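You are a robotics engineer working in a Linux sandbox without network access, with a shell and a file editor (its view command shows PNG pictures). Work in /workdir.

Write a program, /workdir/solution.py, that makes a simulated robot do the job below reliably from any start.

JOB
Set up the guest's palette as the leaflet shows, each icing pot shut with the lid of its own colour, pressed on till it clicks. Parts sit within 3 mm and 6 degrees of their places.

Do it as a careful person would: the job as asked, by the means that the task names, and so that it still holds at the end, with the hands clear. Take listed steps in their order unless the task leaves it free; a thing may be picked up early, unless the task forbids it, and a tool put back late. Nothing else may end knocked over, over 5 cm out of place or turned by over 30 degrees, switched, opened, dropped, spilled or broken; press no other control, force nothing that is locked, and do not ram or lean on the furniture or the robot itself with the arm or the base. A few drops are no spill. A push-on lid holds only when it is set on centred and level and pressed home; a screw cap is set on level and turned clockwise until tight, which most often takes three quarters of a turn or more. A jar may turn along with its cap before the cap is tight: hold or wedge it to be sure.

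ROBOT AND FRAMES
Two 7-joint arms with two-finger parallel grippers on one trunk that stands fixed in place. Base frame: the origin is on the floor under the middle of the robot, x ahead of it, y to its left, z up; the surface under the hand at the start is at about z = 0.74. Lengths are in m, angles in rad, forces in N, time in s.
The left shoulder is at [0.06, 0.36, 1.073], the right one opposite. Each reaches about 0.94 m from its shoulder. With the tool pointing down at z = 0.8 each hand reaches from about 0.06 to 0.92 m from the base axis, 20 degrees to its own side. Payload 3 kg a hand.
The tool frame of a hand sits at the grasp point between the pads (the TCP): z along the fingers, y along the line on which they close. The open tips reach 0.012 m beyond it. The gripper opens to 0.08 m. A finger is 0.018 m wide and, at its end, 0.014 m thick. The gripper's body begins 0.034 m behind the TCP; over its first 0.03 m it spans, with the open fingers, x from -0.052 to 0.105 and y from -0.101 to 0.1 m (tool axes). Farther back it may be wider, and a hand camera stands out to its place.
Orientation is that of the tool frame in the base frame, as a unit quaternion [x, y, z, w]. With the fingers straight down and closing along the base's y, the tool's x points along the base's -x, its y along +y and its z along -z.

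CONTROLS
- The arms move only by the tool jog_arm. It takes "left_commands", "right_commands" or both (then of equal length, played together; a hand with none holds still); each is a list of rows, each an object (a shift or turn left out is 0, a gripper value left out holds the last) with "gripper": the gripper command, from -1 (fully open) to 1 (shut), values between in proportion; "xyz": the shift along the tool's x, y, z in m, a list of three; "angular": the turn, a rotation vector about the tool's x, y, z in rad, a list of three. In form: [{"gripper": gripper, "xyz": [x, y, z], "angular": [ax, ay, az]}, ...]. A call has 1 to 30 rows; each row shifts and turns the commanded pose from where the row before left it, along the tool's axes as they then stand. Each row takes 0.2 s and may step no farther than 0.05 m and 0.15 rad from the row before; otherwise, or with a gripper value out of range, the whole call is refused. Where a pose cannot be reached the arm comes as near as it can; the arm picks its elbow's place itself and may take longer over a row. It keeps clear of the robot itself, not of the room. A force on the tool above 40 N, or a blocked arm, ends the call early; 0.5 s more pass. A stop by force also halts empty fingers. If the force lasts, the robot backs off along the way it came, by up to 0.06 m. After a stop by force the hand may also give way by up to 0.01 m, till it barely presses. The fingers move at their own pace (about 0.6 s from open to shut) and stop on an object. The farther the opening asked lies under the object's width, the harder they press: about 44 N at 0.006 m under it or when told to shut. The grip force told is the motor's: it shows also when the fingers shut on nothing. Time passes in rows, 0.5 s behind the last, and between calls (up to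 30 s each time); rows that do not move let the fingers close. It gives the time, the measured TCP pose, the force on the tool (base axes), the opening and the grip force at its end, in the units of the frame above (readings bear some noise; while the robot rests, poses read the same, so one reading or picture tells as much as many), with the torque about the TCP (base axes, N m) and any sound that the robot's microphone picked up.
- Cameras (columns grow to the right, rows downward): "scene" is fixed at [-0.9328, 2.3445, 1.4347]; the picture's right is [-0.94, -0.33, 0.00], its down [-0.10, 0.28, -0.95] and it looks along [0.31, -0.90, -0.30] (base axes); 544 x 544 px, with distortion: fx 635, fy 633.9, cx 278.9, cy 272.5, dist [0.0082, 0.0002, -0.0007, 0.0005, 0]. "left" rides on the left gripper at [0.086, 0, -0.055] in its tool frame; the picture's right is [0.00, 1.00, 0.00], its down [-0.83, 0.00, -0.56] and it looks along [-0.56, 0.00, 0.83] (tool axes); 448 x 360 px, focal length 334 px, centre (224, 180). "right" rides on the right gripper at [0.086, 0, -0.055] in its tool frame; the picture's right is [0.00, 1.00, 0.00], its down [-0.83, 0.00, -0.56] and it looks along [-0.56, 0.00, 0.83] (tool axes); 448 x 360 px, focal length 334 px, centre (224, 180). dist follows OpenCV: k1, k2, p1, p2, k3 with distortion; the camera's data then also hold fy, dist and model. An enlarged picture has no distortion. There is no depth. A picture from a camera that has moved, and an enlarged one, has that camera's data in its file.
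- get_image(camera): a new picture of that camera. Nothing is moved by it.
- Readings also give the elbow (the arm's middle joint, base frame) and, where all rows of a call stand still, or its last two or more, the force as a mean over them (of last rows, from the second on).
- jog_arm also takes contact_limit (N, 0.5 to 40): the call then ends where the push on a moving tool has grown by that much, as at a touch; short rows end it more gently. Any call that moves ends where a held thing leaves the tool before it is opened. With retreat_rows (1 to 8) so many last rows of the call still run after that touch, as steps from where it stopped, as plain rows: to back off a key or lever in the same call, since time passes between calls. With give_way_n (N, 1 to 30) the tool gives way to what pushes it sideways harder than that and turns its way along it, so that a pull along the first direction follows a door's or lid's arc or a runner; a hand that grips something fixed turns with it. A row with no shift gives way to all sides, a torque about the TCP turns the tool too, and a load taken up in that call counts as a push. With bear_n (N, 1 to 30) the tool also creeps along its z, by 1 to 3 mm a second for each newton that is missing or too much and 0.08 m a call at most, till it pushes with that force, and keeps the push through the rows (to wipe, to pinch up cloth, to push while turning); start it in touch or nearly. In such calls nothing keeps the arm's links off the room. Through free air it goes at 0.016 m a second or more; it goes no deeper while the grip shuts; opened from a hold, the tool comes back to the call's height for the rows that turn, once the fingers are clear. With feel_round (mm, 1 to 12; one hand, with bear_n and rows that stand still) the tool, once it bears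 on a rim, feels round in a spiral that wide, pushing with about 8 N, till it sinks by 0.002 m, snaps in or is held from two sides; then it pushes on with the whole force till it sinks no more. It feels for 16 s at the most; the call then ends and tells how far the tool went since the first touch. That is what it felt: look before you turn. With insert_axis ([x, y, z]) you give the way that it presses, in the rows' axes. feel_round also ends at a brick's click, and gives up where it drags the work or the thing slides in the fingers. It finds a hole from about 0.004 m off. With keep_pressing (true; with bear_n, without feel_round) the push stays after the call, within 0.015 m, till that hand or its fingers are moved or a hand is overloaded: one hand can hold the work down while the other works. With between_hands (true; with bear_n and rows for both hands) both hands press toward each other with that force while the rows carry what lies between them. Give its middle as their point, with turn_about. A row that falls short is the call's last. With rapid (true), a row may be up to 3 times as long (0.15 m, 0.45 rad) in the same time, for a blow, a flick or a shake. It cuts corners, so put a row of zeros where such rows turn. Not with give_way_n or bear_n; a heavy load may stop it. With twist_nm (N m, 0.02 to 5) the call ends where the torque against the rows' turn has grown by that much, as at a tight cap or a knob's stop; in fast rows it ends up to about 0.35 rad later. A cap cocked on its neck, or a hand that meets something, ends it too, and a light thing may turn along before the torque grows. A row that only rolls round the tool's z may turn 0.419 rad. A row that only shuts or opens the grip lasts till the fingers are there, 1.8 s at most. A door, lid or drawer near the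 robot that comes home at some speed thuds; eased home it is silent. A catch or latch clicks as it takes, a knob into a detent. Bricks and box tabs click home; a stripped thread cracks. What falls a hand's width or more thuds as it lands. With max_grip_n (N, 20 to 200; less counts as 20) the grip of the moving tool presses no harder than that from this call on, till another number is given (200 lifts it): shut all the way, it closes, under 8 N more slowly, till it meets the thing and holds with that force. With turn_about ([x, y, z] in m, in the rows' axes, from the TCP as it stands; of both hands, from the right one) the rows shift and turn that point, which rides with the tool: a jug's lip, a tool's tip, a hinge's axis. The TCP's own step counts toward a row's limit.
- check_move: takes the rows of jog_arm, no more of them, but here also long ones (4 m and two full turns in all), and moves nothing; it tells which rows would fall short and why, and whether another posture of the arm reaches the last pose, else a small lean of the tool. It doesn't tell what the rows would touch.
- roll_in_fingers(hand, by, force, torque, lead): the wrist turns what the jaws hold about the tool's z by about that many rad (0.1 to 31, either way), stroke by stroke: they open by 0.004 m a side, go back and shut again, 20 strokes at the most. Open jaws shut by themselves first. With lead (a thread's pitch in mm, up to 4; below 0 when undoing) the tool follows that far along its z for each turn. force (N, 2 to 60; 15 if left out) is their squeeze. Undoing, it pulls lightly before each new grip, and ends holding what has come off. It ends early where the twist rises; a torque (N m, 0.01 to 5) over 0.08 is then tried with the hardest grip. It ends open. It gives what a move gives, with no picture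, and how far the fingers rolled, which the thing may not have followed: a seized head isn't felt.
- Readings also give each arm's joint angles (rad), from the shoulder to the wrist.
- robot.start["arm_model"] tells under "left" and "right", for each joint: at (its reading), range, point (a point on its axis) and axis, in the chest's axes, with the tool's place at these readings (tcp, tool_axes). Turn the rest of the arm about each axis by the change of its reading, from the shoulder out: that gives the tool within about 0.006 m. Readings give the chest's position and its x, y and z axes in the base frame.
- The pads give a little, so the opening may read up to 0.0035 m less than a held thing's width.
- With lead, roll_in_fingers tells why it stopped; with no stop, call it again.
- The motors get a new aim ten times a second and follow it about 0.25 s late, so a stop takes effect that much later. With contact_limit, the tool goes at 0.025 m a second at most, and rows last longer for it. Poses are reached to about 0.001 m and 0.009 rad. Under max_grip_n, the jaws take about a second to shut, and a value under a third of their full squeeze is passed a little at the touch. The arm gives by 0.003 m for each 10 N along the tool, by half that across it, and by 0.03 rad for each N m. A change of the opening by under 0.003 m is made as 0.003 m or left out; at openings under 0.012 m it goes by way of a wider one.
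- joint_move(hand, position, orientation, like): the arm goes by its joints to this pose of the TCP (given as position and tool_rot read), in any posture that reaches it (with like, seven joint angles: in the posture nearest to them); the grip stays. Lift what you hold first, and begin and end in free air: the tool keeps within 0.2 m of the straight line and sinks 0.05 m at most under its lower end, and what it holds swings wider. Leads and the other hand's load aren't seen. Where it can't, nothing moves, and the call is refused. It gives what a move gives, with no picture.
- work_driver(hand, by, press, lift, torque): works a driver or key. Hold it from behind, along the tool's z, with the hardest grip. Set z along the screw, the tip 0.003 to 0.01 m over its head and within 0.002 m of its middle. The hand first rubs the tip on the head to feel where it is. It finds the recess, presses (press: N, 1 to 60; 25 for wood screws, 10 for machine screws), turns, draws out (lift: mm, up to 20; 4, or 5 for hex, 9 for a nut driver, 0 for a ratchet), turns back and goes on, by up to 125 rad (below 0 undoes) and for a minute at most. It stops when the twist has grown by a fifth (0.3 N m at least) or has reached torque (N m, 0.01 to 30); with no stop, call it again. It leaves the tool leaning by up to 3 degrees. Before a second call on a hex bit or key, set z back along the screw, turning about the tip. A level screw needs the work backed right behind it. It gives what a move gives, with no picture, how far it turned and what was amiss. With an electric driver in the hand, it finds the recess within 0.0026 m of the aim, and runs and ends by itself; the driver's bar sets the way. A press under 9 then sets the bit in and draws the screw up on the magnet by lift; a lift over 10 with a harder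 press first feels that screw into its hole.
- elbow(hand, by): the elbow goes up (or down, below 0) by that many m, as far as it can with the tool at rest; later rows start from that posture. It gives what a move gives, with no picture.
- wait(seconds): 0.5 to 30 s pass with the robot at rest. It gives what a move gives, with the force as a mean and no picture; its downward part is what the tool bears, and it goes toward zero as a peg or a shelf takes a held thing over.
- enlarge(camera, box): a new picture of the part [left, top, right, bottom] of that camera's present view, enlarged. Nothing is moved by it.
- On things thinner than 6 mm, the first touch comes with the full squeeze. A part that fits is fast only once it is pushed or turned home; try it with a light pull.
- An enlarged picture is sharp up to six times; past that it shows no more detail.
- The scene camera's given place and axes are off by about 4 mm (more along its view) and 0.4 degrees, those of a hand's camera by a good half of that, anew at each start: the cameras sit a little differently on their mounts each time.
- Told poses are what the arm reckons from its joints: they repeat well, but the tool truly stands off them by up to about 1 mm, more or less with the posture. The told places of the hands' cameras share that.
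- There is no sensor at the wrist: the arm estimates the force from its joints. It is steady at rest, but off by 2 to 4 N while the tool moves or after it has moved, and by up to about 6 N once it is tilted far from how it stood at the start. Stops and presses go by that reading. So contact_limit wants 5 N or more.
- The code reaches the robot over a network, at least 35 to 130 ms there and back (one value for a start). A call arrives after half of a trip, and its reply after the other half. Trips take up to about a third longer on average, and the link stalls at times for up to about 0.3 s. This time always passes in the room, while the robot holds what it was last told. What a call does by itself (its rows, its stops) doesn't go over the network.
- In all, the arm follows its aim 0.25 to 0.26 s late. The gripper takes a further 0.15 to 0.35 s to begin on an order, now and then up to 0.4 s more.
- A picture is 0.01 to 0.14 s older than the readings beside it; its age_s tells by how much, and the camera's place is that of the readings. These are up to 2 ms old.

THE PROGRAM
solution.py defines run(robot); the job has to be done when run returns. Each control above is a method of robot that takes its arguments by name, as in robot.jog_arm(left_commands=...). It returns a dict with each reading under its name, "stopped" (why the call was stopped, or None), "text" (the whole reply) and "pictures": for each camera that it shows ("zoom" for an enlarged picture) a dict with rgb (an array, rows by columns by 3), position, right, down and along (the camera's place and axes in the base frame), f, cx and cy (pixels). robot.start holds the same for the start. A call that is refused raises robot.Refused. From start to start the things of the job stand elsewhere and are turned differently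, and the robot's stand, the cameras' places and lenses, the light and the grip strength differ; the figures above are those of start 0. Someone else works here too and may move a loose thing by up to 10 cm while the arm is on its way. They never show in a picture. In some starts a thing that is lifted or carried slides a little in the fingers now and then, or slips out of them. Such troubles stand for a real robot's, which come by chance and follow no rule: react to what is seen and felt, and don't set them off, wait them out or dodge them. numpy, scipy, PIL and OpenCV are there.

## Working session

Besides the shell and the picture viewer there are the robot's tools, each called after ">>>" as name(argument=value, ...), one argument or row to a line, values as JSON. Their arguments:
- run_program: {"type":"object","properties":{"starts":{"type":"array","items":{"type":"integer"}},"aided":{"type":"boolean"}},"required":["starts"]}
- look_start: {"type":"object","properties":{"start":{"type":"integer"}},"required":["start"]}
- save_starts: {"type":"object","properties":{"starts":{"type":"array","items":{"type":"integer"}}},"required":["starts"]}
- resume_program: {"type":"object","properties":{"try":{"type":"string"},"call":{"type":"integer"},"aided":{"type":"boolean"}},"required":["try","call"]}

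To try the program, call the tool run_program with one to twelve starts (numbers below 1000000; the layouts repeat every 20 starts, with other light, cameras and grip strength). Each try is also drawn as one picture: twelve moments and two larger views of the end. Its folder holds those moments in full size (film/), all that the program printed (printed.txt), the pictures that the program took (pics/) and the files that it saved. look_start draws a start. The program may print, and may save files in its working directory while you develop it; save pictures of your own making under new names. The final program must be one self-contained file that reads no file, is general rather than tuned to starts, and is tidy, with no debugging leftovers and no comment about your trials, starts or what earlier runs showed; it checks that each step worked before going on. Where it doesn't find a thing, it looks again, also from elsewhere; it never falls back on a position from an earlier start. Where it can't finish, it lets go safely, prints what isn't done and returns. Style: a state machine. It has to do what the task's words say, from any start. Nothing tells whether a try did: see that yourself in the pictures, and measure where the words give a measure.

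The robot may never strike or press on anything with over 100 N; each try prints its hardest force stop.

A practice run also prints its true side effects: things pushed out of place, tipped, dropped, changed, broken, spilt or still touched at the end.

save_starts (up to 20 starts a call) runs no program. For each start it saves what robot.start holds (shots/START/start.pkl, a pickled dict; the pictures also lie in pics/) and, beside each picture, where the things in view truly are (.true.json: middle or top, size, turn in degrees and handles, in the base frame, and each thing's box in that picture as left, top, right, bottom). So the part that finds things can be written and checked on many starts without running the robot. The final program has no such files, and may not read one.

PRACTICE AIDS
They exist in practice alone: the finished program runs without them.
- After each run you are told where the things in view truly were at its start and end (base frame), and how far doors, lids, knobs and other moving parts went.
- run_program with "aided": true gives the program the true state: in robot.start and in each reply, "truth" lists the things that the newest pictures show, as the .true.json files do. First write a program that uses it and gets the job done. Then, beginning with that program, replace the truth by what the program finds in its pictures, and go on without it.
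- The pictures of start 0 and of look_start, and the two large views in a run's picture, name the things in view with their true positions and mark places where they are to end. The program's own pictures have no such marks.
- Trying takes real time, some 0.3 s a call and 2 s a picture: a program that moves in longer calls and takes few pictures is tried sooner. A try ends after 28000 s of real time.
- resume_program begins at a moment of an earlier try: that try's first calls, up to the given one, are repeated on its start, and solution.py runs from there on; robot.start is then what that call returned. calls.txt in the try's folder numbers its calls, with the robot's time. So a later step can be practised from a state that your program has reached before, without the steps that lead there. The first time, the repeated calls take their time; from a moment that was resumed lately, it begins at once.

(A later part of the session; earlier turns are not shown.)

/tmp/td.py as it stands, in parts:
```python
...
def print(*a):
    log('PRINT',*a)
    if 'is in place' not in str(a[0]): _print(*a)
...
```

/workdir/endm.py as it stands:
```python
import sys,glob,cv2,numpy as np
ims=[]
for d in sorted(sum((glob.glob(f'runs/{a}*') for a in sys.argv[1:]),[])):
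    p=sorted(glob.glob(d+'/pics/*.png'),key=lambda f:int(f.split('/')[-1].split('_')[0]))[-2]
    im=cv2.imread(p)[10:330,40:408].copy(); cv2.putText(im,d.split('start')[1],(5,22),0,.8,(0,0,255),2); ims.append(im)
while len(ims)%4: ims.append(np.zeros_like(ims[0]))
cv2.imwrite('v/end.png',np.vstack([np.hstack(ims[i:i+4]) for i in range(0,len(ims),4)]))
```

>>> run_program(
  starts=[220,221,222,223,224,225,226,227,228,229],
)

```text
start 220: the program ran to its end; ended at 773 s after 601 calls; force stops 0; side effects: none; picture: runs/035_start220/film.png
truly, at the start (base frame, m): welled palette middle [0.52, -0.045, 0.757], turned -90.0 degrees; icing pot middle [0.436, 0.236, 0.757], turned -123.0 degrees; icing pot middle [0.355, 0.088, 0.757], turned 142.0 degrees; icing pot middle [0.595, 0.231, 0.757], turned 158.0 degrees; icing pot middle [0.345, 0.249, 0.757], turned -151.0 degrees; icing pot middle [0.738, 0.235, 0.757], turned -167.0 degrees; icing pot middle [0.489, 0.148, 0.757], turned -167.0 degrees; sprinkle shaker middle [0.613, 0.162, 0.77], turned -140.0 degrees; sprinkle shaker middle [0.684, 0.153, 0.77], turned 131.0 degrees; round brush middle [0.615, -0.291, 0.813], turned -69.0 degrees; flat brush middle [0.634, -0.339, 0.806], turned -69.0 degrees; pot lid middle [0.353, 0.015, 0.745], turned 175.0 degrees; pot lid middle [0.52, -0.319, 0.745], turned -86.0 degrees; pot lid middle [0.463, -0.237, 0.745], turned 91.0 degrees; pot lid middle [0.397, -0.253, 0.745], turned -8.0 degrees; leaflet middle [0.83, -0.041, 0.873], turned -92.0 degrees
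truly, at the end (base frame, m): welled palette middle [0.522, -0.045, 0.757], turned -90.0 degrees; icing pot middle [0.603, -0.07, 0.76], turned -123.0 degrees; icing pot middle [0.581, -0.131, 0.76], turned 128.0 degrees; icing pot middle [0.532, -0.165, 0.76], turned 150.0 degrees; icing pot middle [0.475, -0.143, 0.76], turned 174.0 degrees; icing pot middle [0.439, -0.025, 0.76], turned -167.0 degrees; sprinkle shaker middle [0.54, -0.085, 0.773], turned -140.0 degrees; sprinkle shaker middle [0.493, -0.059, 0.773], turned 147.0 degrees; round brush middle [0.459, 0.032, 0.812], turned -61.0 degrees; flat brush middle [0.488, 0.072, 0.806], turned 91.0 degrees; pot lid middle [0.603, -0.07, 0.775], turned -177.0 degrees; pot lid middle [0.581, -0.131, 0.775], turned -86.0 degrees; pot lid middle [0.532, -0.165, 0.775], turned 93.0 degrees; pot lid middle [0.475, -0.143, 0.775], turned -43.0 degrees; pot lid middle [0.445, -0.088, 0.775], turned 11.0 degrees; pot lid middle [0.439, -0.025, 0.775], turned -66.0 degrees
The green pot is in place.
The pink pot is in place.
The yellow pot is in place.
The teal pot is in place.
The orange pot is in place.
The purple pot is in place.
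The teal lid is in place.
The orange lid is in place.
The purple lid is in place.
The green lid is in place.
The pink lid is in place.
The yellow lid is in place.
The white shaker is in place.
The black shaker is in place.
The red brush is in place.
The blue brush is in place.
The palette is set up.

start 221: the program ran to its end; ended at 737 s after 567 calls; force stops 0; side effects: none; picture: runs/035_start221/film.png
truly, at the start (base frame, m): welled palette middle [0.52, 0.055, 0.757], turned -90.0 degrees; icing pot middle [0.413, 0.268, 0.757], turned 172.0 degrees; icing pot middle [0.729, 0.317, 0.757], turned -165.0 degrees; icing pot middle [0.61, 0.279, 0.757], turned 105.0 degrees; icing pot middle [0.336, 0.334, 0.757], turned 22.0 degrees; icing pot middle [0.525, 0.263, 0.757], turned 96.0 degrees; icing pot middle [0.351, 0.247, 0.757], turned 171.0 degrees; sprinkle shaker middle [0.629, 0.347, 0.77], turned -71.0 degrees; sprinkle shaker middle [0.475, 0.346, 0.77], turned -72.0 degrees; round brush middle [0.593, -0.144, 0.813], turned -95.0 degrees; flat brush middle [0.589, -0.196, 0.806], turned -95.0 degrees; pot lid middle [0.349, -0.203, 0.745], turned 110.0 degrees; pot lid middle [0.354, 0.014, 0.745], turned 49.0 degrees; pot lid middle [0.425, -0.145, 0.745], turned 80.0 degrees; pot lid middle [0.504, -0.255, 0.745], turned 64.0 degrees; pot lid middle [0.426, -0.292, 0.745], turned 62.0 degrees
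truly, at the end (base frame, m): welled palette middle [0.521, 0.055, 0.757], turned -90.0 degrees; icing pot middle [0.601, 0.028, 0.76], turned 149.0 degrees; icing pot middle [0.579, -0.031, 0.76], turned -149.0 degrees; icing pot middle [0.529, -0.065, 0.76], turned 105.0 degrees; icing pot middle [0.473, -0.043, 0.76], turned -9.0 degrees; icing pot middle [0.437, 0.075, 0.76], turned 168.0 degrees; sprinkle shaker middle [0.539, 0.015, 0.773], turned -71.0 degrees; sprinkle shaker middle [0.492, 0.041, 0.773], turned -72.0 degrees; round brush middle [0.458, 0.133, 0.812], turned -102.0 degrees; flat brush middle [0.487, 0.172, 0.806], turned -89.0 degrees; pot lid middle [0.601, 0.028, 0.775], turned 111.0 degrees; pot lid middle [0.579, -0.031, 0.775], turned 49.0 degrees; pot lid middle [0.529, -0.065, 0.775], turned 59.0 degrees; pot lid middle [0.473, -0.043, 0.775], turned 117.0 degrees; pot lid middle [0.443, 0.012, 0.775], turned 115.0 degrees; pot lid middle [0.437, 0.075, 0.775], turned 75.0 degrees
The green pot is in place.
The pink pot is in place.
The yellow pot is in place.
The teal pot is in place.
The orange pot is in place.
The purple pot is in place.
The teal lid is in place.
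The orange lid is in place.
The purple lid is in place.
The green lid is in place.
The pink lid is in place.
The yellow lid is in place.
The white shaker is in place.
The black shaker is in place.
The red brush is in place.
The blue brush is in place.
The palette is set up.

start 222: the program ran to its end; ended at 744 s after 570 calls; force stops 0; side effects: none; picture: runs/035_start222/film.png
truly, at the start (base frame, m): welled palette middle [0.47, 0.005, 0.757], turned -90.0 degrees; icing pot middle [0.416, 0.273, 0.757], turned -106.0 degrees; icing pot middle [0.45, 0.203, 0.757], turned 136.0 degrees; icing pot middle [0.561, 0.219, 0.757], turned -62.0 degrees; icing pot middle [0.33, 0.276, 0.757], turned -100.0 degrees; icing pot middle [0.278, 0.14, 0.757], turned 1.0 degrees; icing pot middle [0.544, 0.292, 0.757], turned 137.0 degrees; sprinkle shaker middle [0.639, 0.103, 0.77], turned 26.0 degrees; sprinkle shaker middle [0.291, 0.208, 0.77], turned -63.0 degrees; round brush middle [0.628, -0.136, 0.813], turned -87.0 degrees; flat brush middle [0.631, -0.188, 0.806], turned -87.0 degrees; pot lid middle [0.404, -0.326, 0.745], turned -53.0 degrees; pot lid middle [0.524, -0.241, 0.745], turned -131.0 degrees; pot lid middle [0.412, -0.234, 0.745], turned 107.0 degrees; brush block middle [0.63, -0.162, 0.756], turned -87.0 degrees; gable biscuit middle [0.571, -0.46, 0.807], turned -90.0 degrees
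truly, at the end (base frame, m): welled palette middle [0.47, 0.007, 0.757], turned -90.0 degrees; icing pot middle [0.551, -0.019, 0.76], turned -106.0 degrees; icing pot middle [0.529, -0.079, 0.76], turned 136.0 degrees; icing pot middle [0.479, -0.113, 0.76], turned -57.0 degrees; icing pot middle [0.423, -0.091, 0.76], turned -101.0 degrees; icing pot middle [0.388, 0.027, 0.76], turned 138.0 degrees; sprinkle shaker middle [0.488, -0.032, 0.773], turned -11.0 degrees; sprinkle shaker middle [0.441, -0.007, 0.773], turned -124.0 degrees; round brush middle [0.407, 0.084, 0.812], turned -90.0 degrees; flat brush middle [0.437, 0.123, 0.806], turned -87.0 degrees; pot lid middle [0.551, -0.019, 0.775], turned -23.0 degrees; pot lid middle [0.529, -0.079, 0.775], turned -149.0 degrees; pot lid middle [0.479, -0.113, 0.775], turned 100.0 degrees; pot lid middle [0.423, -0.091, 0.775], turned 59.0 degrees; pot lid middle [0.393, -0.036, 0.775], turned 84.0 degrees; pot lid middle [0.388, 0.027, 0.775], turned 110.0 degrees
The green pot is in place.
The pink pot is in place.
The yellow pot is in place.
The teal pot is in place.
The orange pot is in place.
The purple pot is in place.
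The teal lid is in place.
The orange lid is in place.
The purple lid is in place.
The green lid is in place.
The pink lid is in place.
The yellow lid is in place.
The white shaker is in place.
The black shaker is in place.
The red brush is in place.
The blue brush is in place.
The palette is set up.

start 223: the program ran to its end; ended at 785 s after 572 calls; force stops 0; side effects: none; picture: runs/035_start223/film.png
truly, at the start (base frame, m): welled palette middle [0.585, -0.008, 0.757], turned 3.0 degrees; icing pot middle [0.724, 0.189, 0.757], turned -139.0 degrees; icing pot middle [0.369, -0.011, 0.757], turned 176.0 degrees; icing pot middle [0.574, 0.291, 0.757], turned 37.0 degrees; icing pot middle [0.43, 0.23, 0.757], turned 97.0 degrees; icing pot middle [0.418, 0.166, 0.757], turned 99.0 degrees; icing pot middle [0.648, 0.177, 0.757], turned -179.0 degrees; sprinkle shaker middle [0.585, 0.188, 0.77], turned 171.0 degrees; sprinkle shaker middle [0.734, 0.299, 0.77], turned -124.0 degrees; round brush middle [0.671, -0.211, 0.813], turned -92.0 degrees; flat brush middle [0.669, -0.263, 0.806], turned -92.0 degrees; pot lid middle [0.453, -0.181, 0.745], turned 90.0 degrees; pot lid middle [0.489, -0.274, 0.745], turned 14.0 degrees; pot lid middle [0.54, -0.176, 0.745], turned -84.0 degrees; pot lid middle [0.588, -0.288, 0.745], turned -63.0 degrees; pot lid middle [0.409, -0.285, 0.745], turned 135.0 degrees
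truly, at the end (base frame, m): welled palette middle [0.589, -0.006, 0.757], turned 3.0 degrees; icing pot middle [0.672, 0.057, 0.76], turned 180.0 degrees; icing pot middle [0.709, 0.008, 0.76], turned 33.0 degrees; icing pot middle [0.69, -0.049, 0.76], turned 93.0 degrees; icing pot middle [0.636, -0.082, 0.76], turned 103.0 degrees; icing pot middle [0.573, -0.09, 0.76], turned 176.0 degrees; sprinkle shaker middle [0.628, 0.013, 0.773], turned 129.0 degrees; sprinkle shaker middle [0.605, -0.034, 0.773], turned -166.0 degrees; round brush middle [0.515, -0.073, 0.812], turned -96.0 degrees; flat brush middle [0.474, -0.046, 0.806], turned -176.0 degrees; pot lid middle [0.611, 0.076, 0.775], turned 85.0 degrees; pot lid middle [0.672, 0.057, 0.775], turned -6.0 degrees; pot lid middle [0.709, 0.008, 0.775], turned -19.0 degrees; pot lid middle [0.69, -0.049, 0.775], turned -67.0 degrees; pot lid middle [0.636, -0.082, 0.775], turned 138.0 degrees; pot lid middle [0.573, -0.09, 0.775], turned 110.0 degrees
The green pot is in place.
The pink pot is in place.
The yellow pot is in place.
The teal pot is in place.
The orange pot is in place.
The purple pot is in place.
The teal lid is in place.
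The orange lid is in place.
The purple lid is in place.
The green lid is in place.
The pink lid is in place.
The yellow lid is in place.
The white shaker is in place.
The black shaker is in place.
The red brush is in place.
The blue brush is in place.
The palette is set up.

start 224: the program ran to its end; ended at 730 s after 564 calls; force stops 0; side effects: none; picture: runs/035_start224/film.png
truly, at the start (base frame, m): welled palette middle [0.468, -0.008, 0.757], turned -90.0 degrees; icing pot middle [0.309, 0.113, 0.757], turned 98.0 degrees; icing pot middle [0.415, 0.244, 0.757], turned -142.0 degrees; icing pot middle [0.324, 0.261, 0.757], turned -174.0 degrees; icing pot middle [0.61, 0.262, 0.757], turned -22.0 degrees; icing pot middle [0.301, 0.186, 0.757], turned 115.0 degrees; sprinkle shaker middle [0.486, 0.27, 0.77], turned 116.0 degrees; sprinkle shaker middle [0.62, 0.06, 0.77], turned -103.0 degrees; round brush middle [0.576, -0.214, 0.813], turned -90.0 degrees; flat brush middle [0.576, -0.266, 0.806], turned -90.0 degrees; pot lid middle [0.657, -0.347, 0.745], turned -167.0 degrees; pot lid middle [0.671, -0.271, 0.745], turned -112.0 degrees; pot lid middle [0.303, -0.315, 0.745], turned -67.0 degrees; pot lid middle [0.501, -0.226, 0.745], turned -84.0 degrees; brush block middle [0.576, -0.24, 0.756], turned -90.0 degrees; gable biscuit middle [0.571, -0.46, 0.807], turned -90.0 degrees
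truly, at the end (base frame, m): welled palette middle [0.471, -0.007, 0.757], turned -90.0 degrees; icing pot middle [0.55, -0.033, 0.76], turned 98.0 degrees; icing pot middle [0.529, -0.093, 0.76], turned -50.0 degrees; icing pot middle [0.479, -0.127, 0.76], turned -141.0 degrees; icing pot middle [0.422, -0.106, 0.76], turned 148.0 degrees; sprinkle shaker middle [0.488, -0.047, 0.773], turned 116.0 degrees; sprinkle shaker middle [0.441, -0.021, 0.773], turned -133.0 degrees; round brush middle [0.408, 0.071, 0.812], turned -89.0 degrees; flat brush middle [0.437, 0.109, 0.806], turned -89.0 degrees; pot lid middle [0.55, -0.033, 0.775], turned 174.0 degrees; pot lid middle [0.529, -0.093, 0.775], turned -105.0 degrees; pot lid middle [0.479, -0.127, 0.775], turned -74.0 degrees; pot lid middle [0.422, -0.106, 0.775], turned -133.0 degrees; pot lid middle [0.393, -0.05, 0.775], turned -141.0 degrees; pot lid middle [0.389, 0.013, 0.775], turned -15.0 degrees; roof biscuit middle [0.325, -0.461, 0.744], turned -88.0 degrees
The green pot is in place.
The pink pot is in place.
The yellow pot is in place.
The teal pot is in place.
The orange pot is in place.
The purple pot is in place.
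The teal lid is in place.
The orange lid is in place.
The purple lid is in place.
The green lid is in place.
The pink lid is in place.
The yellow lid is in place.
The white shaker is in place.
The black shaker is in place.
The red brush is in place.
The blue brush is in place.
The palette is set up.

start 225: the program ran to its end; ended at 766 s after 599 calls; force stops 0; side effects: none; picture: runs/035_start225/film.png
truly, at the start (base frame, m): welled palette middle [0.57, 0.105, 0.757], turned -90.0 degrees; icing pot middle [0.406, 0.276, 0.757], turned 143.0 degrees; icing pot middle [0.624, 0.305, 0.757], turned -169.0 degrees; icing pot middle [0.744, 0.172, 0.757], turned -68.0 degrees; icing pot middle [0.433, 0.371, 0.757], turned -40.0 degrees; icing pot middle [0.738, 0.263, 0.757], turned -69.0 degrees; icing pot middle [0.414, 0.154, 0.757], turned -126.0 degrees; sprinkle shaker middle [0.584, 0.367, 0.77], turned -53.0 degrees; sprinkle shaker middle [0.654, 0.391, 0.77], turned -123.0 degrees; round brush middle [0.654, -0.106, 0.813], turned -125.0 degrees; flat brush middle [0.624, -0.148, 0.806], turned -125.0 degrees; pot lid middle [0.499, -0.183, 0.745], turned 42.0 degrees; pot lid middle [0.719, -0.229, 0.745], turned 8.0 degrees; pot lid middle [0.402, -0.227, 0.745], turned -96.0 degrees; pot lid middle [0.801, -0.144, 0.745], turned -127.0 degrees; pot lid middle [0.423, -0.108, 0.745], turned 77.0 degrees
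truly, at the end (base frame, m): welled palette middle [0.572, 0.106, 0.757], turned -89.0 degrees; icing pot middle [0.653, 0.081, 0.76], turned 144.0 degrees; icing pot middle [0.632, 0.021, 0.76], turned -131.0 degrees; icing pot middle [0.582, -0.014, 0.76], turned -90.0 degrees; icing pot middle [0.525, 0.008, 0.76], turned -48.0 degrees; icing pot middle [0.496, 0.063, 0.76], turned -70.0 degrees; icing pot middle [0.49, 0.126, 0.76], turned -125.0 degrees; sprinkle shaker middle [0.59, 0.067, 0.773], turned -53.0 degrees; sprinkle shaker middle [0.543, 0.093, 0.773], turned -123.0 degrees; round brush middle [0.509, 0.184, 0.812], turned -133.0 degrees; flat brush middle [0.538, 0.223, 0.806], turned -89.0 degrees; pot lid middle [0.653, 0.081, 0.775], turned 42.0 degrees; pot lid middle [0.632, 0.021, 0.775], turned 128.0 degrees; pot lid middle [0.582, -0.014, 0.775], turned -111.0 degrees; pot lid middle [0.525, 0.008, 0.775], turned -59.0 degrees; pot lid middle [0.496, 0.063, 0.775], turned 77.0 degrees
The green pot is in place.
The pink pot is in place.
The yellow pot is in place.
The teal pot is in place.
The orange pot is in place.
The purple pot is in place.
The teal lid is in place.
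The orange lid is in place.
The purple lid is in place.
The green lid is in place.
The pink lid is in place.
The yellow lid is in place.
The white shaker is in place.
The black shaker is in place.
The red brush is in place.
The blue brush is in place.
The palette is set up.

start 226: the program ran to its end; ended at 769 s after 570 calls; force stops 0; side effects: none; picture: runs/035_start226/film.png
truly, at the start (base frame, m): welled palette middle [0.62, -0.045, 0.757], turned -90.0 degrees; icing pot middle [0.504, 0.162, 0.757], turned 173.0 degrees; icing pot middle [0.439, -0.07, 0.757], turned 85.0 degrees; icing pot middle [0.642, 0.187, 0.757], turned -40.0 degrees; icing pot middle [0.46, 0.236, 0.757], turned -23.0 degrees; icing pot middle [0.845, 0.238, 0.757], turned -133.0 degrees; icing pot middle [0.437, 0.08, 0.757], turned 99.0 degrees; sprinkle shaker middle [0.807, 0.117, 0.77], turned -152.0 degrees; sprinkle shaker middle [0.776, 0.202, 0.77], turned -112.0 degrees; round brush middle [0.753, -0.263, 0.813], turned -97.0 degrees; flat brush middle [0.747, -0.314, 0.806], turned -97.0 degrees; pot lid middle [0.449, 0.009, 0.745], turned 0.0 degrees; pot lid middle [0.849, -0.302, 0.745], turned 146.0 degrees; pot lid middle [0.591, -0.384, 0.745], turned 37.0 degrees; pot lid middle [0.507, -0.251, 0.745], turned 133.0 degrees; pot lid middle [0.465, -0.383, 0.745], turned -159.0 degrees
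truly, at the end (base frame, m): welled palette middle [0.625, -0.045, 0.757], turned -90.0 degrees; icing pot middle [0.705, -0.072, 0.76], turned 174.0 degrees; icing pot middle [0.683, -0.131, 0.76], turned 85.0 degrees; icing pot middle [0.633, -0.165, 0.76], turned -41.0 degrees; icing pot middle [0.576, -0.142, 0.76], turned -24.0 degrees; icing pot middle [0.547, -0.087, 0.76], turned -164.0 degrees; icing pot middle [0.543, -0.024, 0.76], turned 100.0 degrees; sprinkle shaker middle [0.642, -0.085, 0.773], turned -175.0 degrees; sprinkle shaker middle [0.595, -0.059, 0.773], turned -98.0 degrees; round brush middle [0.563, 0.033, 0.812], turned -98.0 degrees; flat brush middle [0.592, 0.072, 0.806], turned -90.0 degrees; pot lid middle [0.705, -0.072, 0.775], turned 7.0 degrees; pot lid middle [0.683, -0.131, 0.775], turned 168.0 degrees; pot lid middle [0.633, -0.165, 0.775], turned 66.0 degrees; pot lid middle [0.576, -0.142, 0.775], turned 96.0 degrees; pot lid middle [0.547, -0.087, 0.775], turned -114.0 degrees
The green pot is in place.
The pink pot is in place.
The yellow pot is in place.
The teal pot is in place.
The orange pot is in place.
The purple pot is in place.
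The teal lid is in place.
The orange lid is in place.
The purple lid is in place.
The green lid is in place.
The pink lid is in place.
The yellow lid is in place.
The white shaker is in place.
The black shaker is in place.
The red brush is in place.
The blue brush is in place.
The palette is set up.

start 227: the program ran to its end; ended at 714 s after 563 calls; force stops 0; side effects: none; picture: runs/035_start227/film.png
truly, at the start (base frame, m): welled palette middle [0.62, -0.145, 0.757], turned -90.0 degrees; icing pot middle [0.638, 0.096, 0.757], turned -141.0 degrees; icing pot middle [0.474, 0.049, 0.757], turned 80.0 degrees; icing pot middle [0.553, 0.067, 0.757], turned -96.0 degrees; icing pot middle [0.431, 0.129, 0.757], turned -71.0 degrees; icing pot middle [0.538, 0.138, 0.757], turned -36.0 degrees; icing pot middle [0.782, 0.001, 0.757], turned 44.0 degrees; sprinkle shaker middle [0.622, 0.166, 0.77], turned 160.0 degrees; sprinkle shaker middle [0.825, 0.119, 0.77], turned 130.0 degrees; round brush middle [0.733, -0.348, 0.813], turned -98.0 degrees; flat brush middle [0.726, -0.4, 0.806], turned -98.0 degrees; pot lid middle [0.493, -0.444, 0.745], turned 77.0 degrees; pot lid middle [0.87, -0.451, 0.745], turned 75.0 degrees; pot lid middle [0.458, -0.234, 0.745], turned 150.0 degrees; pot lid middle [0.498, -0.354, 0.745], turned 49.0 degrees; pot lid middle [0.448, -0.071, 0.745], turned -133.0 degrees
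truly, at the end (base frame, m): welled palette middle [0.625, -0.144, 0.757], turned -89.0 degrees; icing pot middle [0.707, -0.17, 0.76], turned -148.0 degrees; icing pot middle [0.685, -0.229, 0.76], turned 80.0 degrees; icing pot middle [0.635, -0.264, 0.76], turned -92.0 degrees; icing pot middle [0.578, -0.242, 0.76], turned -94.0 degrees; icing pot middle [0.549, -0.188, 0.76], turned -35.0 degrees; sprinkle shaker middle [0.596, -0.159, 0.773], turned 137.0 degrees; round brush middle [0.562, -0.067, 0.812], turned -98.0 degrees; pot lid middle [0.707, -0.17, 0.775], turned 85.0 degrees; pot lid middle [0.685, -0.229, 0.775], turned 76.0 degrees; pot lid middle [0.635, -0.264, 0.775], turned 153.0 degrees; pot lid middle [0.578, -0.242, 0.775], turned 26.0 degrees; pot lid middle [0.549, -0.188, 0.775], turned -81.0 degrees; pot lid middle [0.543, -0.124, 0.775], turned 142.0 degrees; roof biscuit middle [0.475, -0.611, 0.744], turned -88.0 degrees
The green pot is in place.
The pink pot is in place.
The yellow pot is in place.
The teal pot is in place.
The orange pot is in place.
The purple pot is in place.
The teal lid is in place.
The orange lid is in place.
The purple lid is in place.
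The green lid is in place.
The pink lid is in place.
The yellow lid is in place.
The white shaker is in place.
The black shaker is in place.
The red brush is in place.
The blue brush is in place.
The palette is set up.

start 228: the program ran to its end; ended at 818 s after 598 calls; force stops 0; side effects: none; picture: runs/035_start228/film.png
truly, at the start (base frame, m): welled palette middle [0.61, -0.087, 0.757], turned -96.0 degrees; icing pot middle [0.501, 0.198, 0.757], turned 87.0 degrees; icing pot middle [0.416, 0.14, 0.757], turned 94.0 degrees; icing pot middle [0.797, 0.131, 0.757], turned 163.0 degrees; icing pot middle [0.422, -0.065, 0.757], turned 60.0 degrees; icing pot middle [0.427, 0.069, 0.757], turned -152.0 degrees; icing pot middle [0.377, -0.132, 0.757], turned 172.0 degrees; sprinkle shaker middle [0.568, 0.13, 0.77], turned -40.0 degrees; sprinkle shaker middle [0.696, 0.174, 0.77], turned -173.0 degrees; round brush middle [0.612, -0.306, 0.813], turned -93.0 degrees; flat brush middle [0.609, -0.358, 0.806], turned -93.0 degrees; pot lid middle [0.508, -0.405, 0.745], turned 79.0 degrees; pot lid middle [0.499, -0.297, 0.745], turned 160.0 degrees; pot lid middle [0.706, -0.312, 0.745], turned -132.0 degrees; pot lid middle [0.414, -0.221, 0.745], turned 41.0 degrees; pot lid middle [0.409, -0.413, 0.745], turned -98.0 degrees
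truly, at the end (base frame, m): welled palette middle [0.614, -0.087, 0.757], turned -96.0 degrees; icing pot middle [0.691, -0.122, 0.76], turned 59.0 degrees; icing pot middle [0.664, -0.179, 0.76], turned 89.0 degrees; icing pot middle [0.61, -0.208, 0.76], turned 164.0 degrees; icing pot middle [0.556, -0.179, 0.76], turned 46.0 degrees; sprinkle shaker middle [0.627, -0.128, 0.773], turned -37.0 degrees; sprinkle shaker middle [0.583, -0.098, 0.773], turned -163.0 degrees; pot lid middle [0.691, -0.122, 0.775], turned 95.0 degrees; pot lid middle [0.664, -0.179, 0.775], turned 162.0 degrees; pot lid middle [0.61, -0.208, 0.775], turned -93.0 degrees; pot lid middle [0.556, -0.179, 0.775], turned -10.0 degrees; pot lid middle [0.533, -0.122, 0.775], turned -51.0 degrees; roof biscuit middle [0.425, -0.561, 0.744], turned -88.0 degrees; roof biscuit middle [0.512, -0.559, 0.744], turned -92.0 degrees; wall biscuit middle [0.587, -0.56, 0.778], turned -90.0 degrees
The green pot is in place.
The pink pot is in place.
The yellow pot is in place.
The teal pot is in place.
The orange pot is in place.
The purple pot is in place.
The teal lid is in place.
The orange lid is in place.
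The purple lid is in place.
The green lid is in place.
The pink lid is in place.
The yellow lid is in place.
The white shaker is in place.
The black shaker is in place.
The red brush is no longer where it was.
The red brush is in place.
The blue brush is in place.
The palette is set up.

start 229: the program ran to its end; ended at 754 s after 569 calls; force stops 0; side effects: none; picture: runs/035_start229/film.png
truly, at the start (base frame, m): welled palette middle [0.472, -0.163, 0.757], turned -90.0 degrees; icing pot middle [0.483, 0.047, 0.757], turned -118.0 degrees; icing pot middle [0.396, 0.079, 0.757], turned 63.0 degrees; icing pot middle [0.595, 0.057, 0.757], turned -154.0 degrees; icing pot middle [0.322, 0.083, 0.757], turned -105.0 degrees; icing pot middle [0.313, 0.018, 0.757], turned 170.0 degrees; icing pot middle [0.645, -0.205, 0.757], turned -172.0 degrees; sprinkle shaker middle [0.316, -0.096, 0.77], turned -175.0 degrees; sprinkle shaker middle [0.688, 0.163, 0.77], turned -153.0 degrees; round brush middle [0.575, -0.359, 0.813], turned -90.0 degrees; flat brush middle [0.575, -0.411, 0.806], turned -90.0 degrees; pot lid middle [0.385, -0.394, 0.745], turned 64.0 degrees; pot lid middle [0.309, -0.243, 0.745], turned 161.0 degrees; pot lid middle [0.492, -0.399, 0.745], turned -68.0 degrees; pot lid middle [0.506, -0.489, 0.745], turned -79.0 degrees; pot lid middle [0.313, -0.488, 0.745], turned 141.0 degrees
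truly, at the end (base frame, m): welled palette middle [0.475, -0.163, 0.757], turned -90.0 degrees; icing pot middle [0.556, -0.189, 0.76], turned -117.0 degrees; icing pot middle [0.534, -0.249, 0.76], turned 57.0 degrees; icing pot middle [0.484, -0.283, 0.76], turned -154.0 degrees; icing pot middle [0.427, -0.261, 0.76], turned -135.0 degrees; sprinkle shaker middle [0.493, -0.203, 0.773], turned -145.0 degrees; sprinkle shaker middle [0.445, -0.177, 0.773], turned -138.0 degrees; flat brush middle [0.441, -0.046, 0.806], turned 91.0 degrees; pot lid middle [0.556, -0.189, 0.775], turned 65.0 degrees; pot lid middle [0.534, -0.249, 0.775], turned -175.0 degrees; pot lid middle [0.484, -0.283, 0.775], turned -83.0 degrees; pot lid middle [0.427, -0.261, 0.775], turned -26.0 degrees; pot lid middle [0.398, -0.206, 0.775], turned -128.0 degrees; roof biscuit middle [0.325, -0.611, 0.744], turned -88.0 degrees; roof biscuit middle [0.412, -0.609, 0.744], turned -92.0 degrees; wall biscuit middle [0.487, -0.61, 0.778], turned -90.0 degrees
The green pot is in place.
The pink pot is in place.
The yellow pot is in place.
The teal pot is in place.
The orange pot is in place.
The purple pot is in place.
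The teal lid is in place.
The orange lid is in place.
The purple lid is in place.
The green lid is in place.
The pink lid is in place.
The yellow lid is in place.
The white shaker is in place.
The black shaker is in place.
The red brush is in place.
The blue brush is in place.
The palette is set up.
```

```bash
cd /workdir; python endm.py 035; python - <<'EOF'
import glob,cv2,numpy as np
rows=[]
for s in (226,227,228,229):
    ps=sorted(glob.glob(f'runs/035_start{s}/pics/*.png'),key=lambda f:int(f.split('/')[-1].split('_')[0]))[-3:]
    ims=[cv2.imread(p) for p in ps]; cv2.putText(ims[0],str(s),(5,22),0,.8,(0,0,255),2); rows.append(np.hstack(ims))
cv2.imwrite('v/end3.png',np.vstack(rows))
EOF
cmp solution.py final_v2.py && cmp solution.py runs/035_start229/solution.py && echo same
```

```text
same
```

View /workdir/v/end.png

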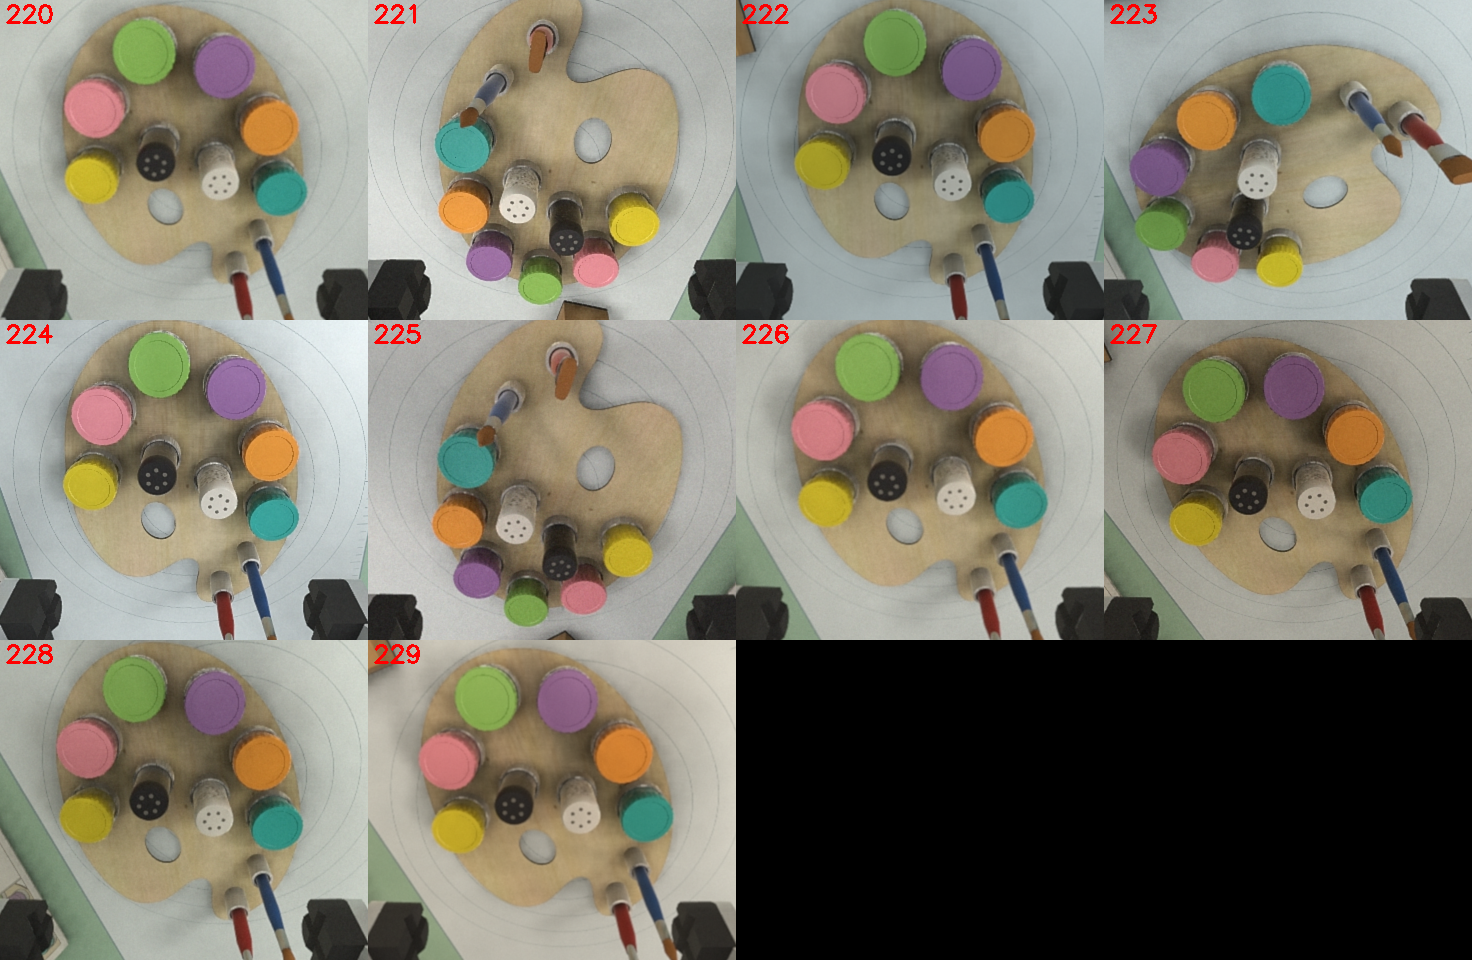

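View /workdir/v/end3.png

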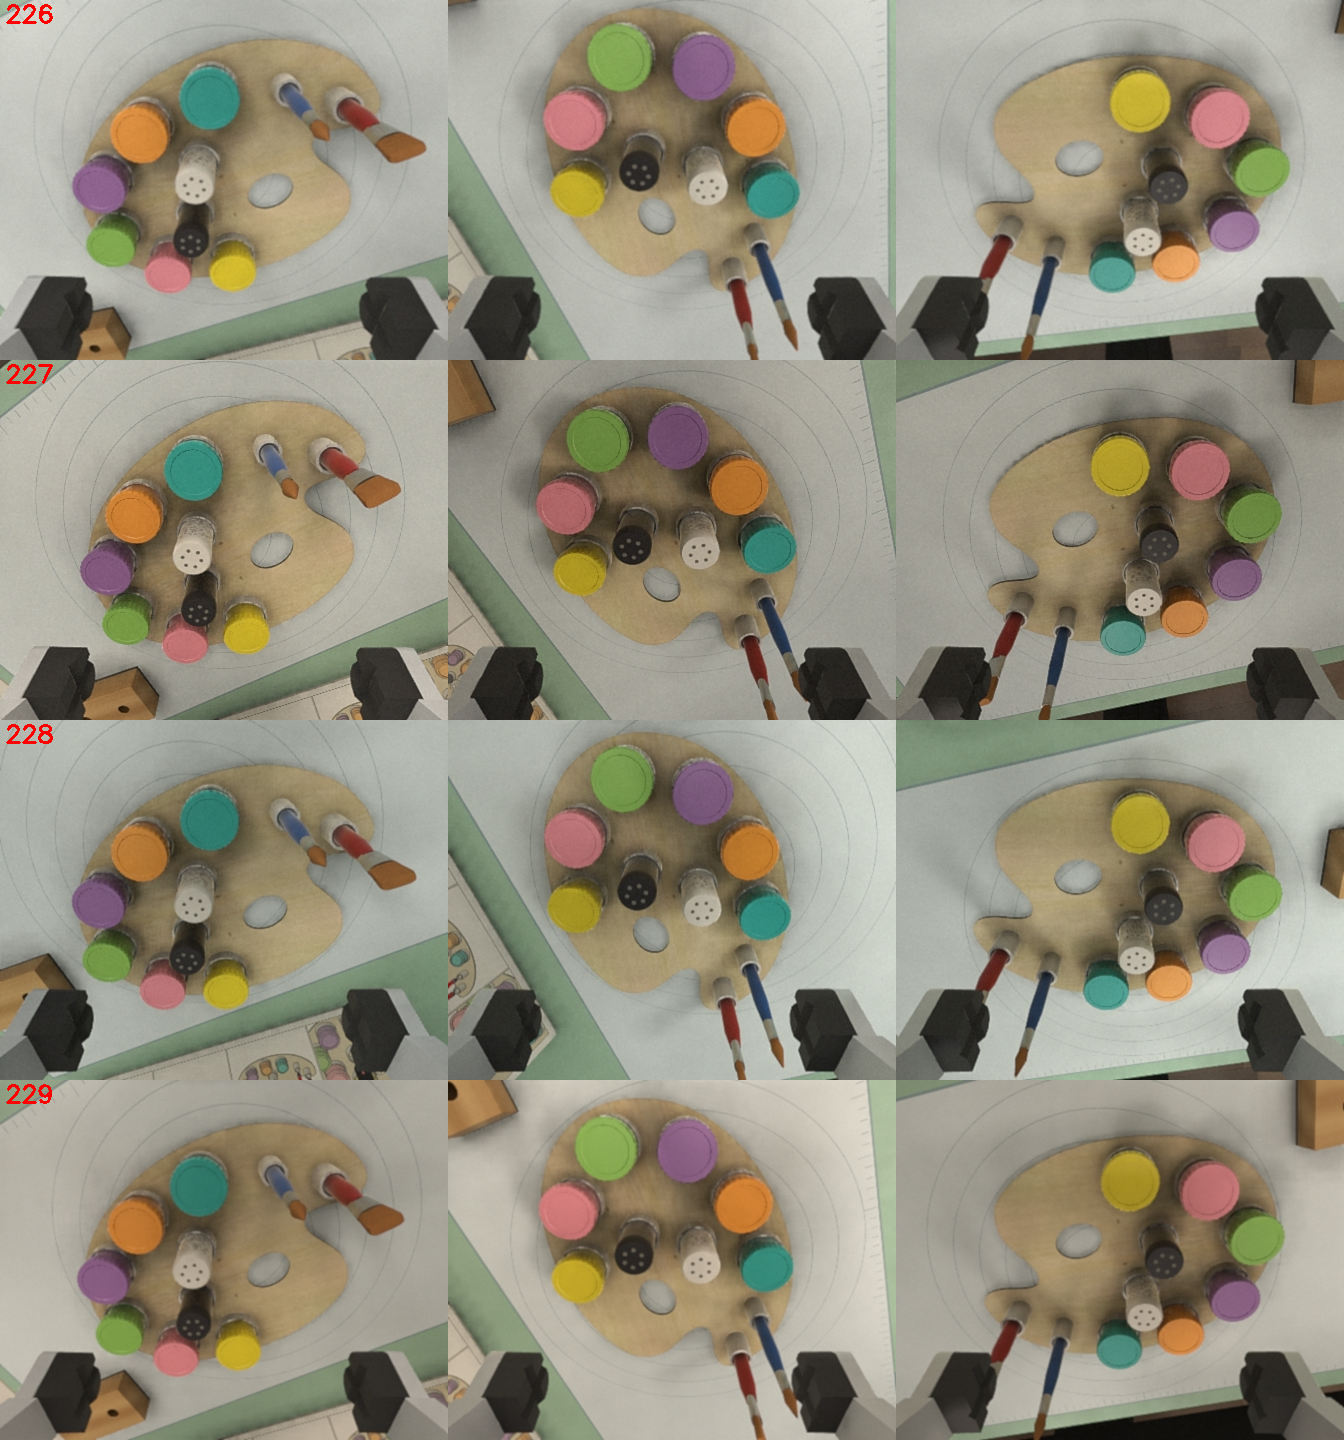

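```bash
cd /workdir && grep -n -i "truth\|aided\|open(\|pickle\|imwrite\|debug\|todo\|trial\|earlier run\|start [0-9]\|sleep" solution.py; awk 'length>120' solution.py | wc -l; python -c "import solution; print(callable(solution.run))"; tail -4 solution.py; grep -hv "is in place\|is set up" runs/034_*/printed.txt runs/035_*/printed.txt
```

```text
0
True


def run(robot):
    Job(robot).run()
The yellow pot has slipped out of the fingers.
The teal pot has slipped out of the fingers.
The white shaker has slipped out of the fingers.
The purple lid is no longer where it was.
The red brush is no longer where it was.
```

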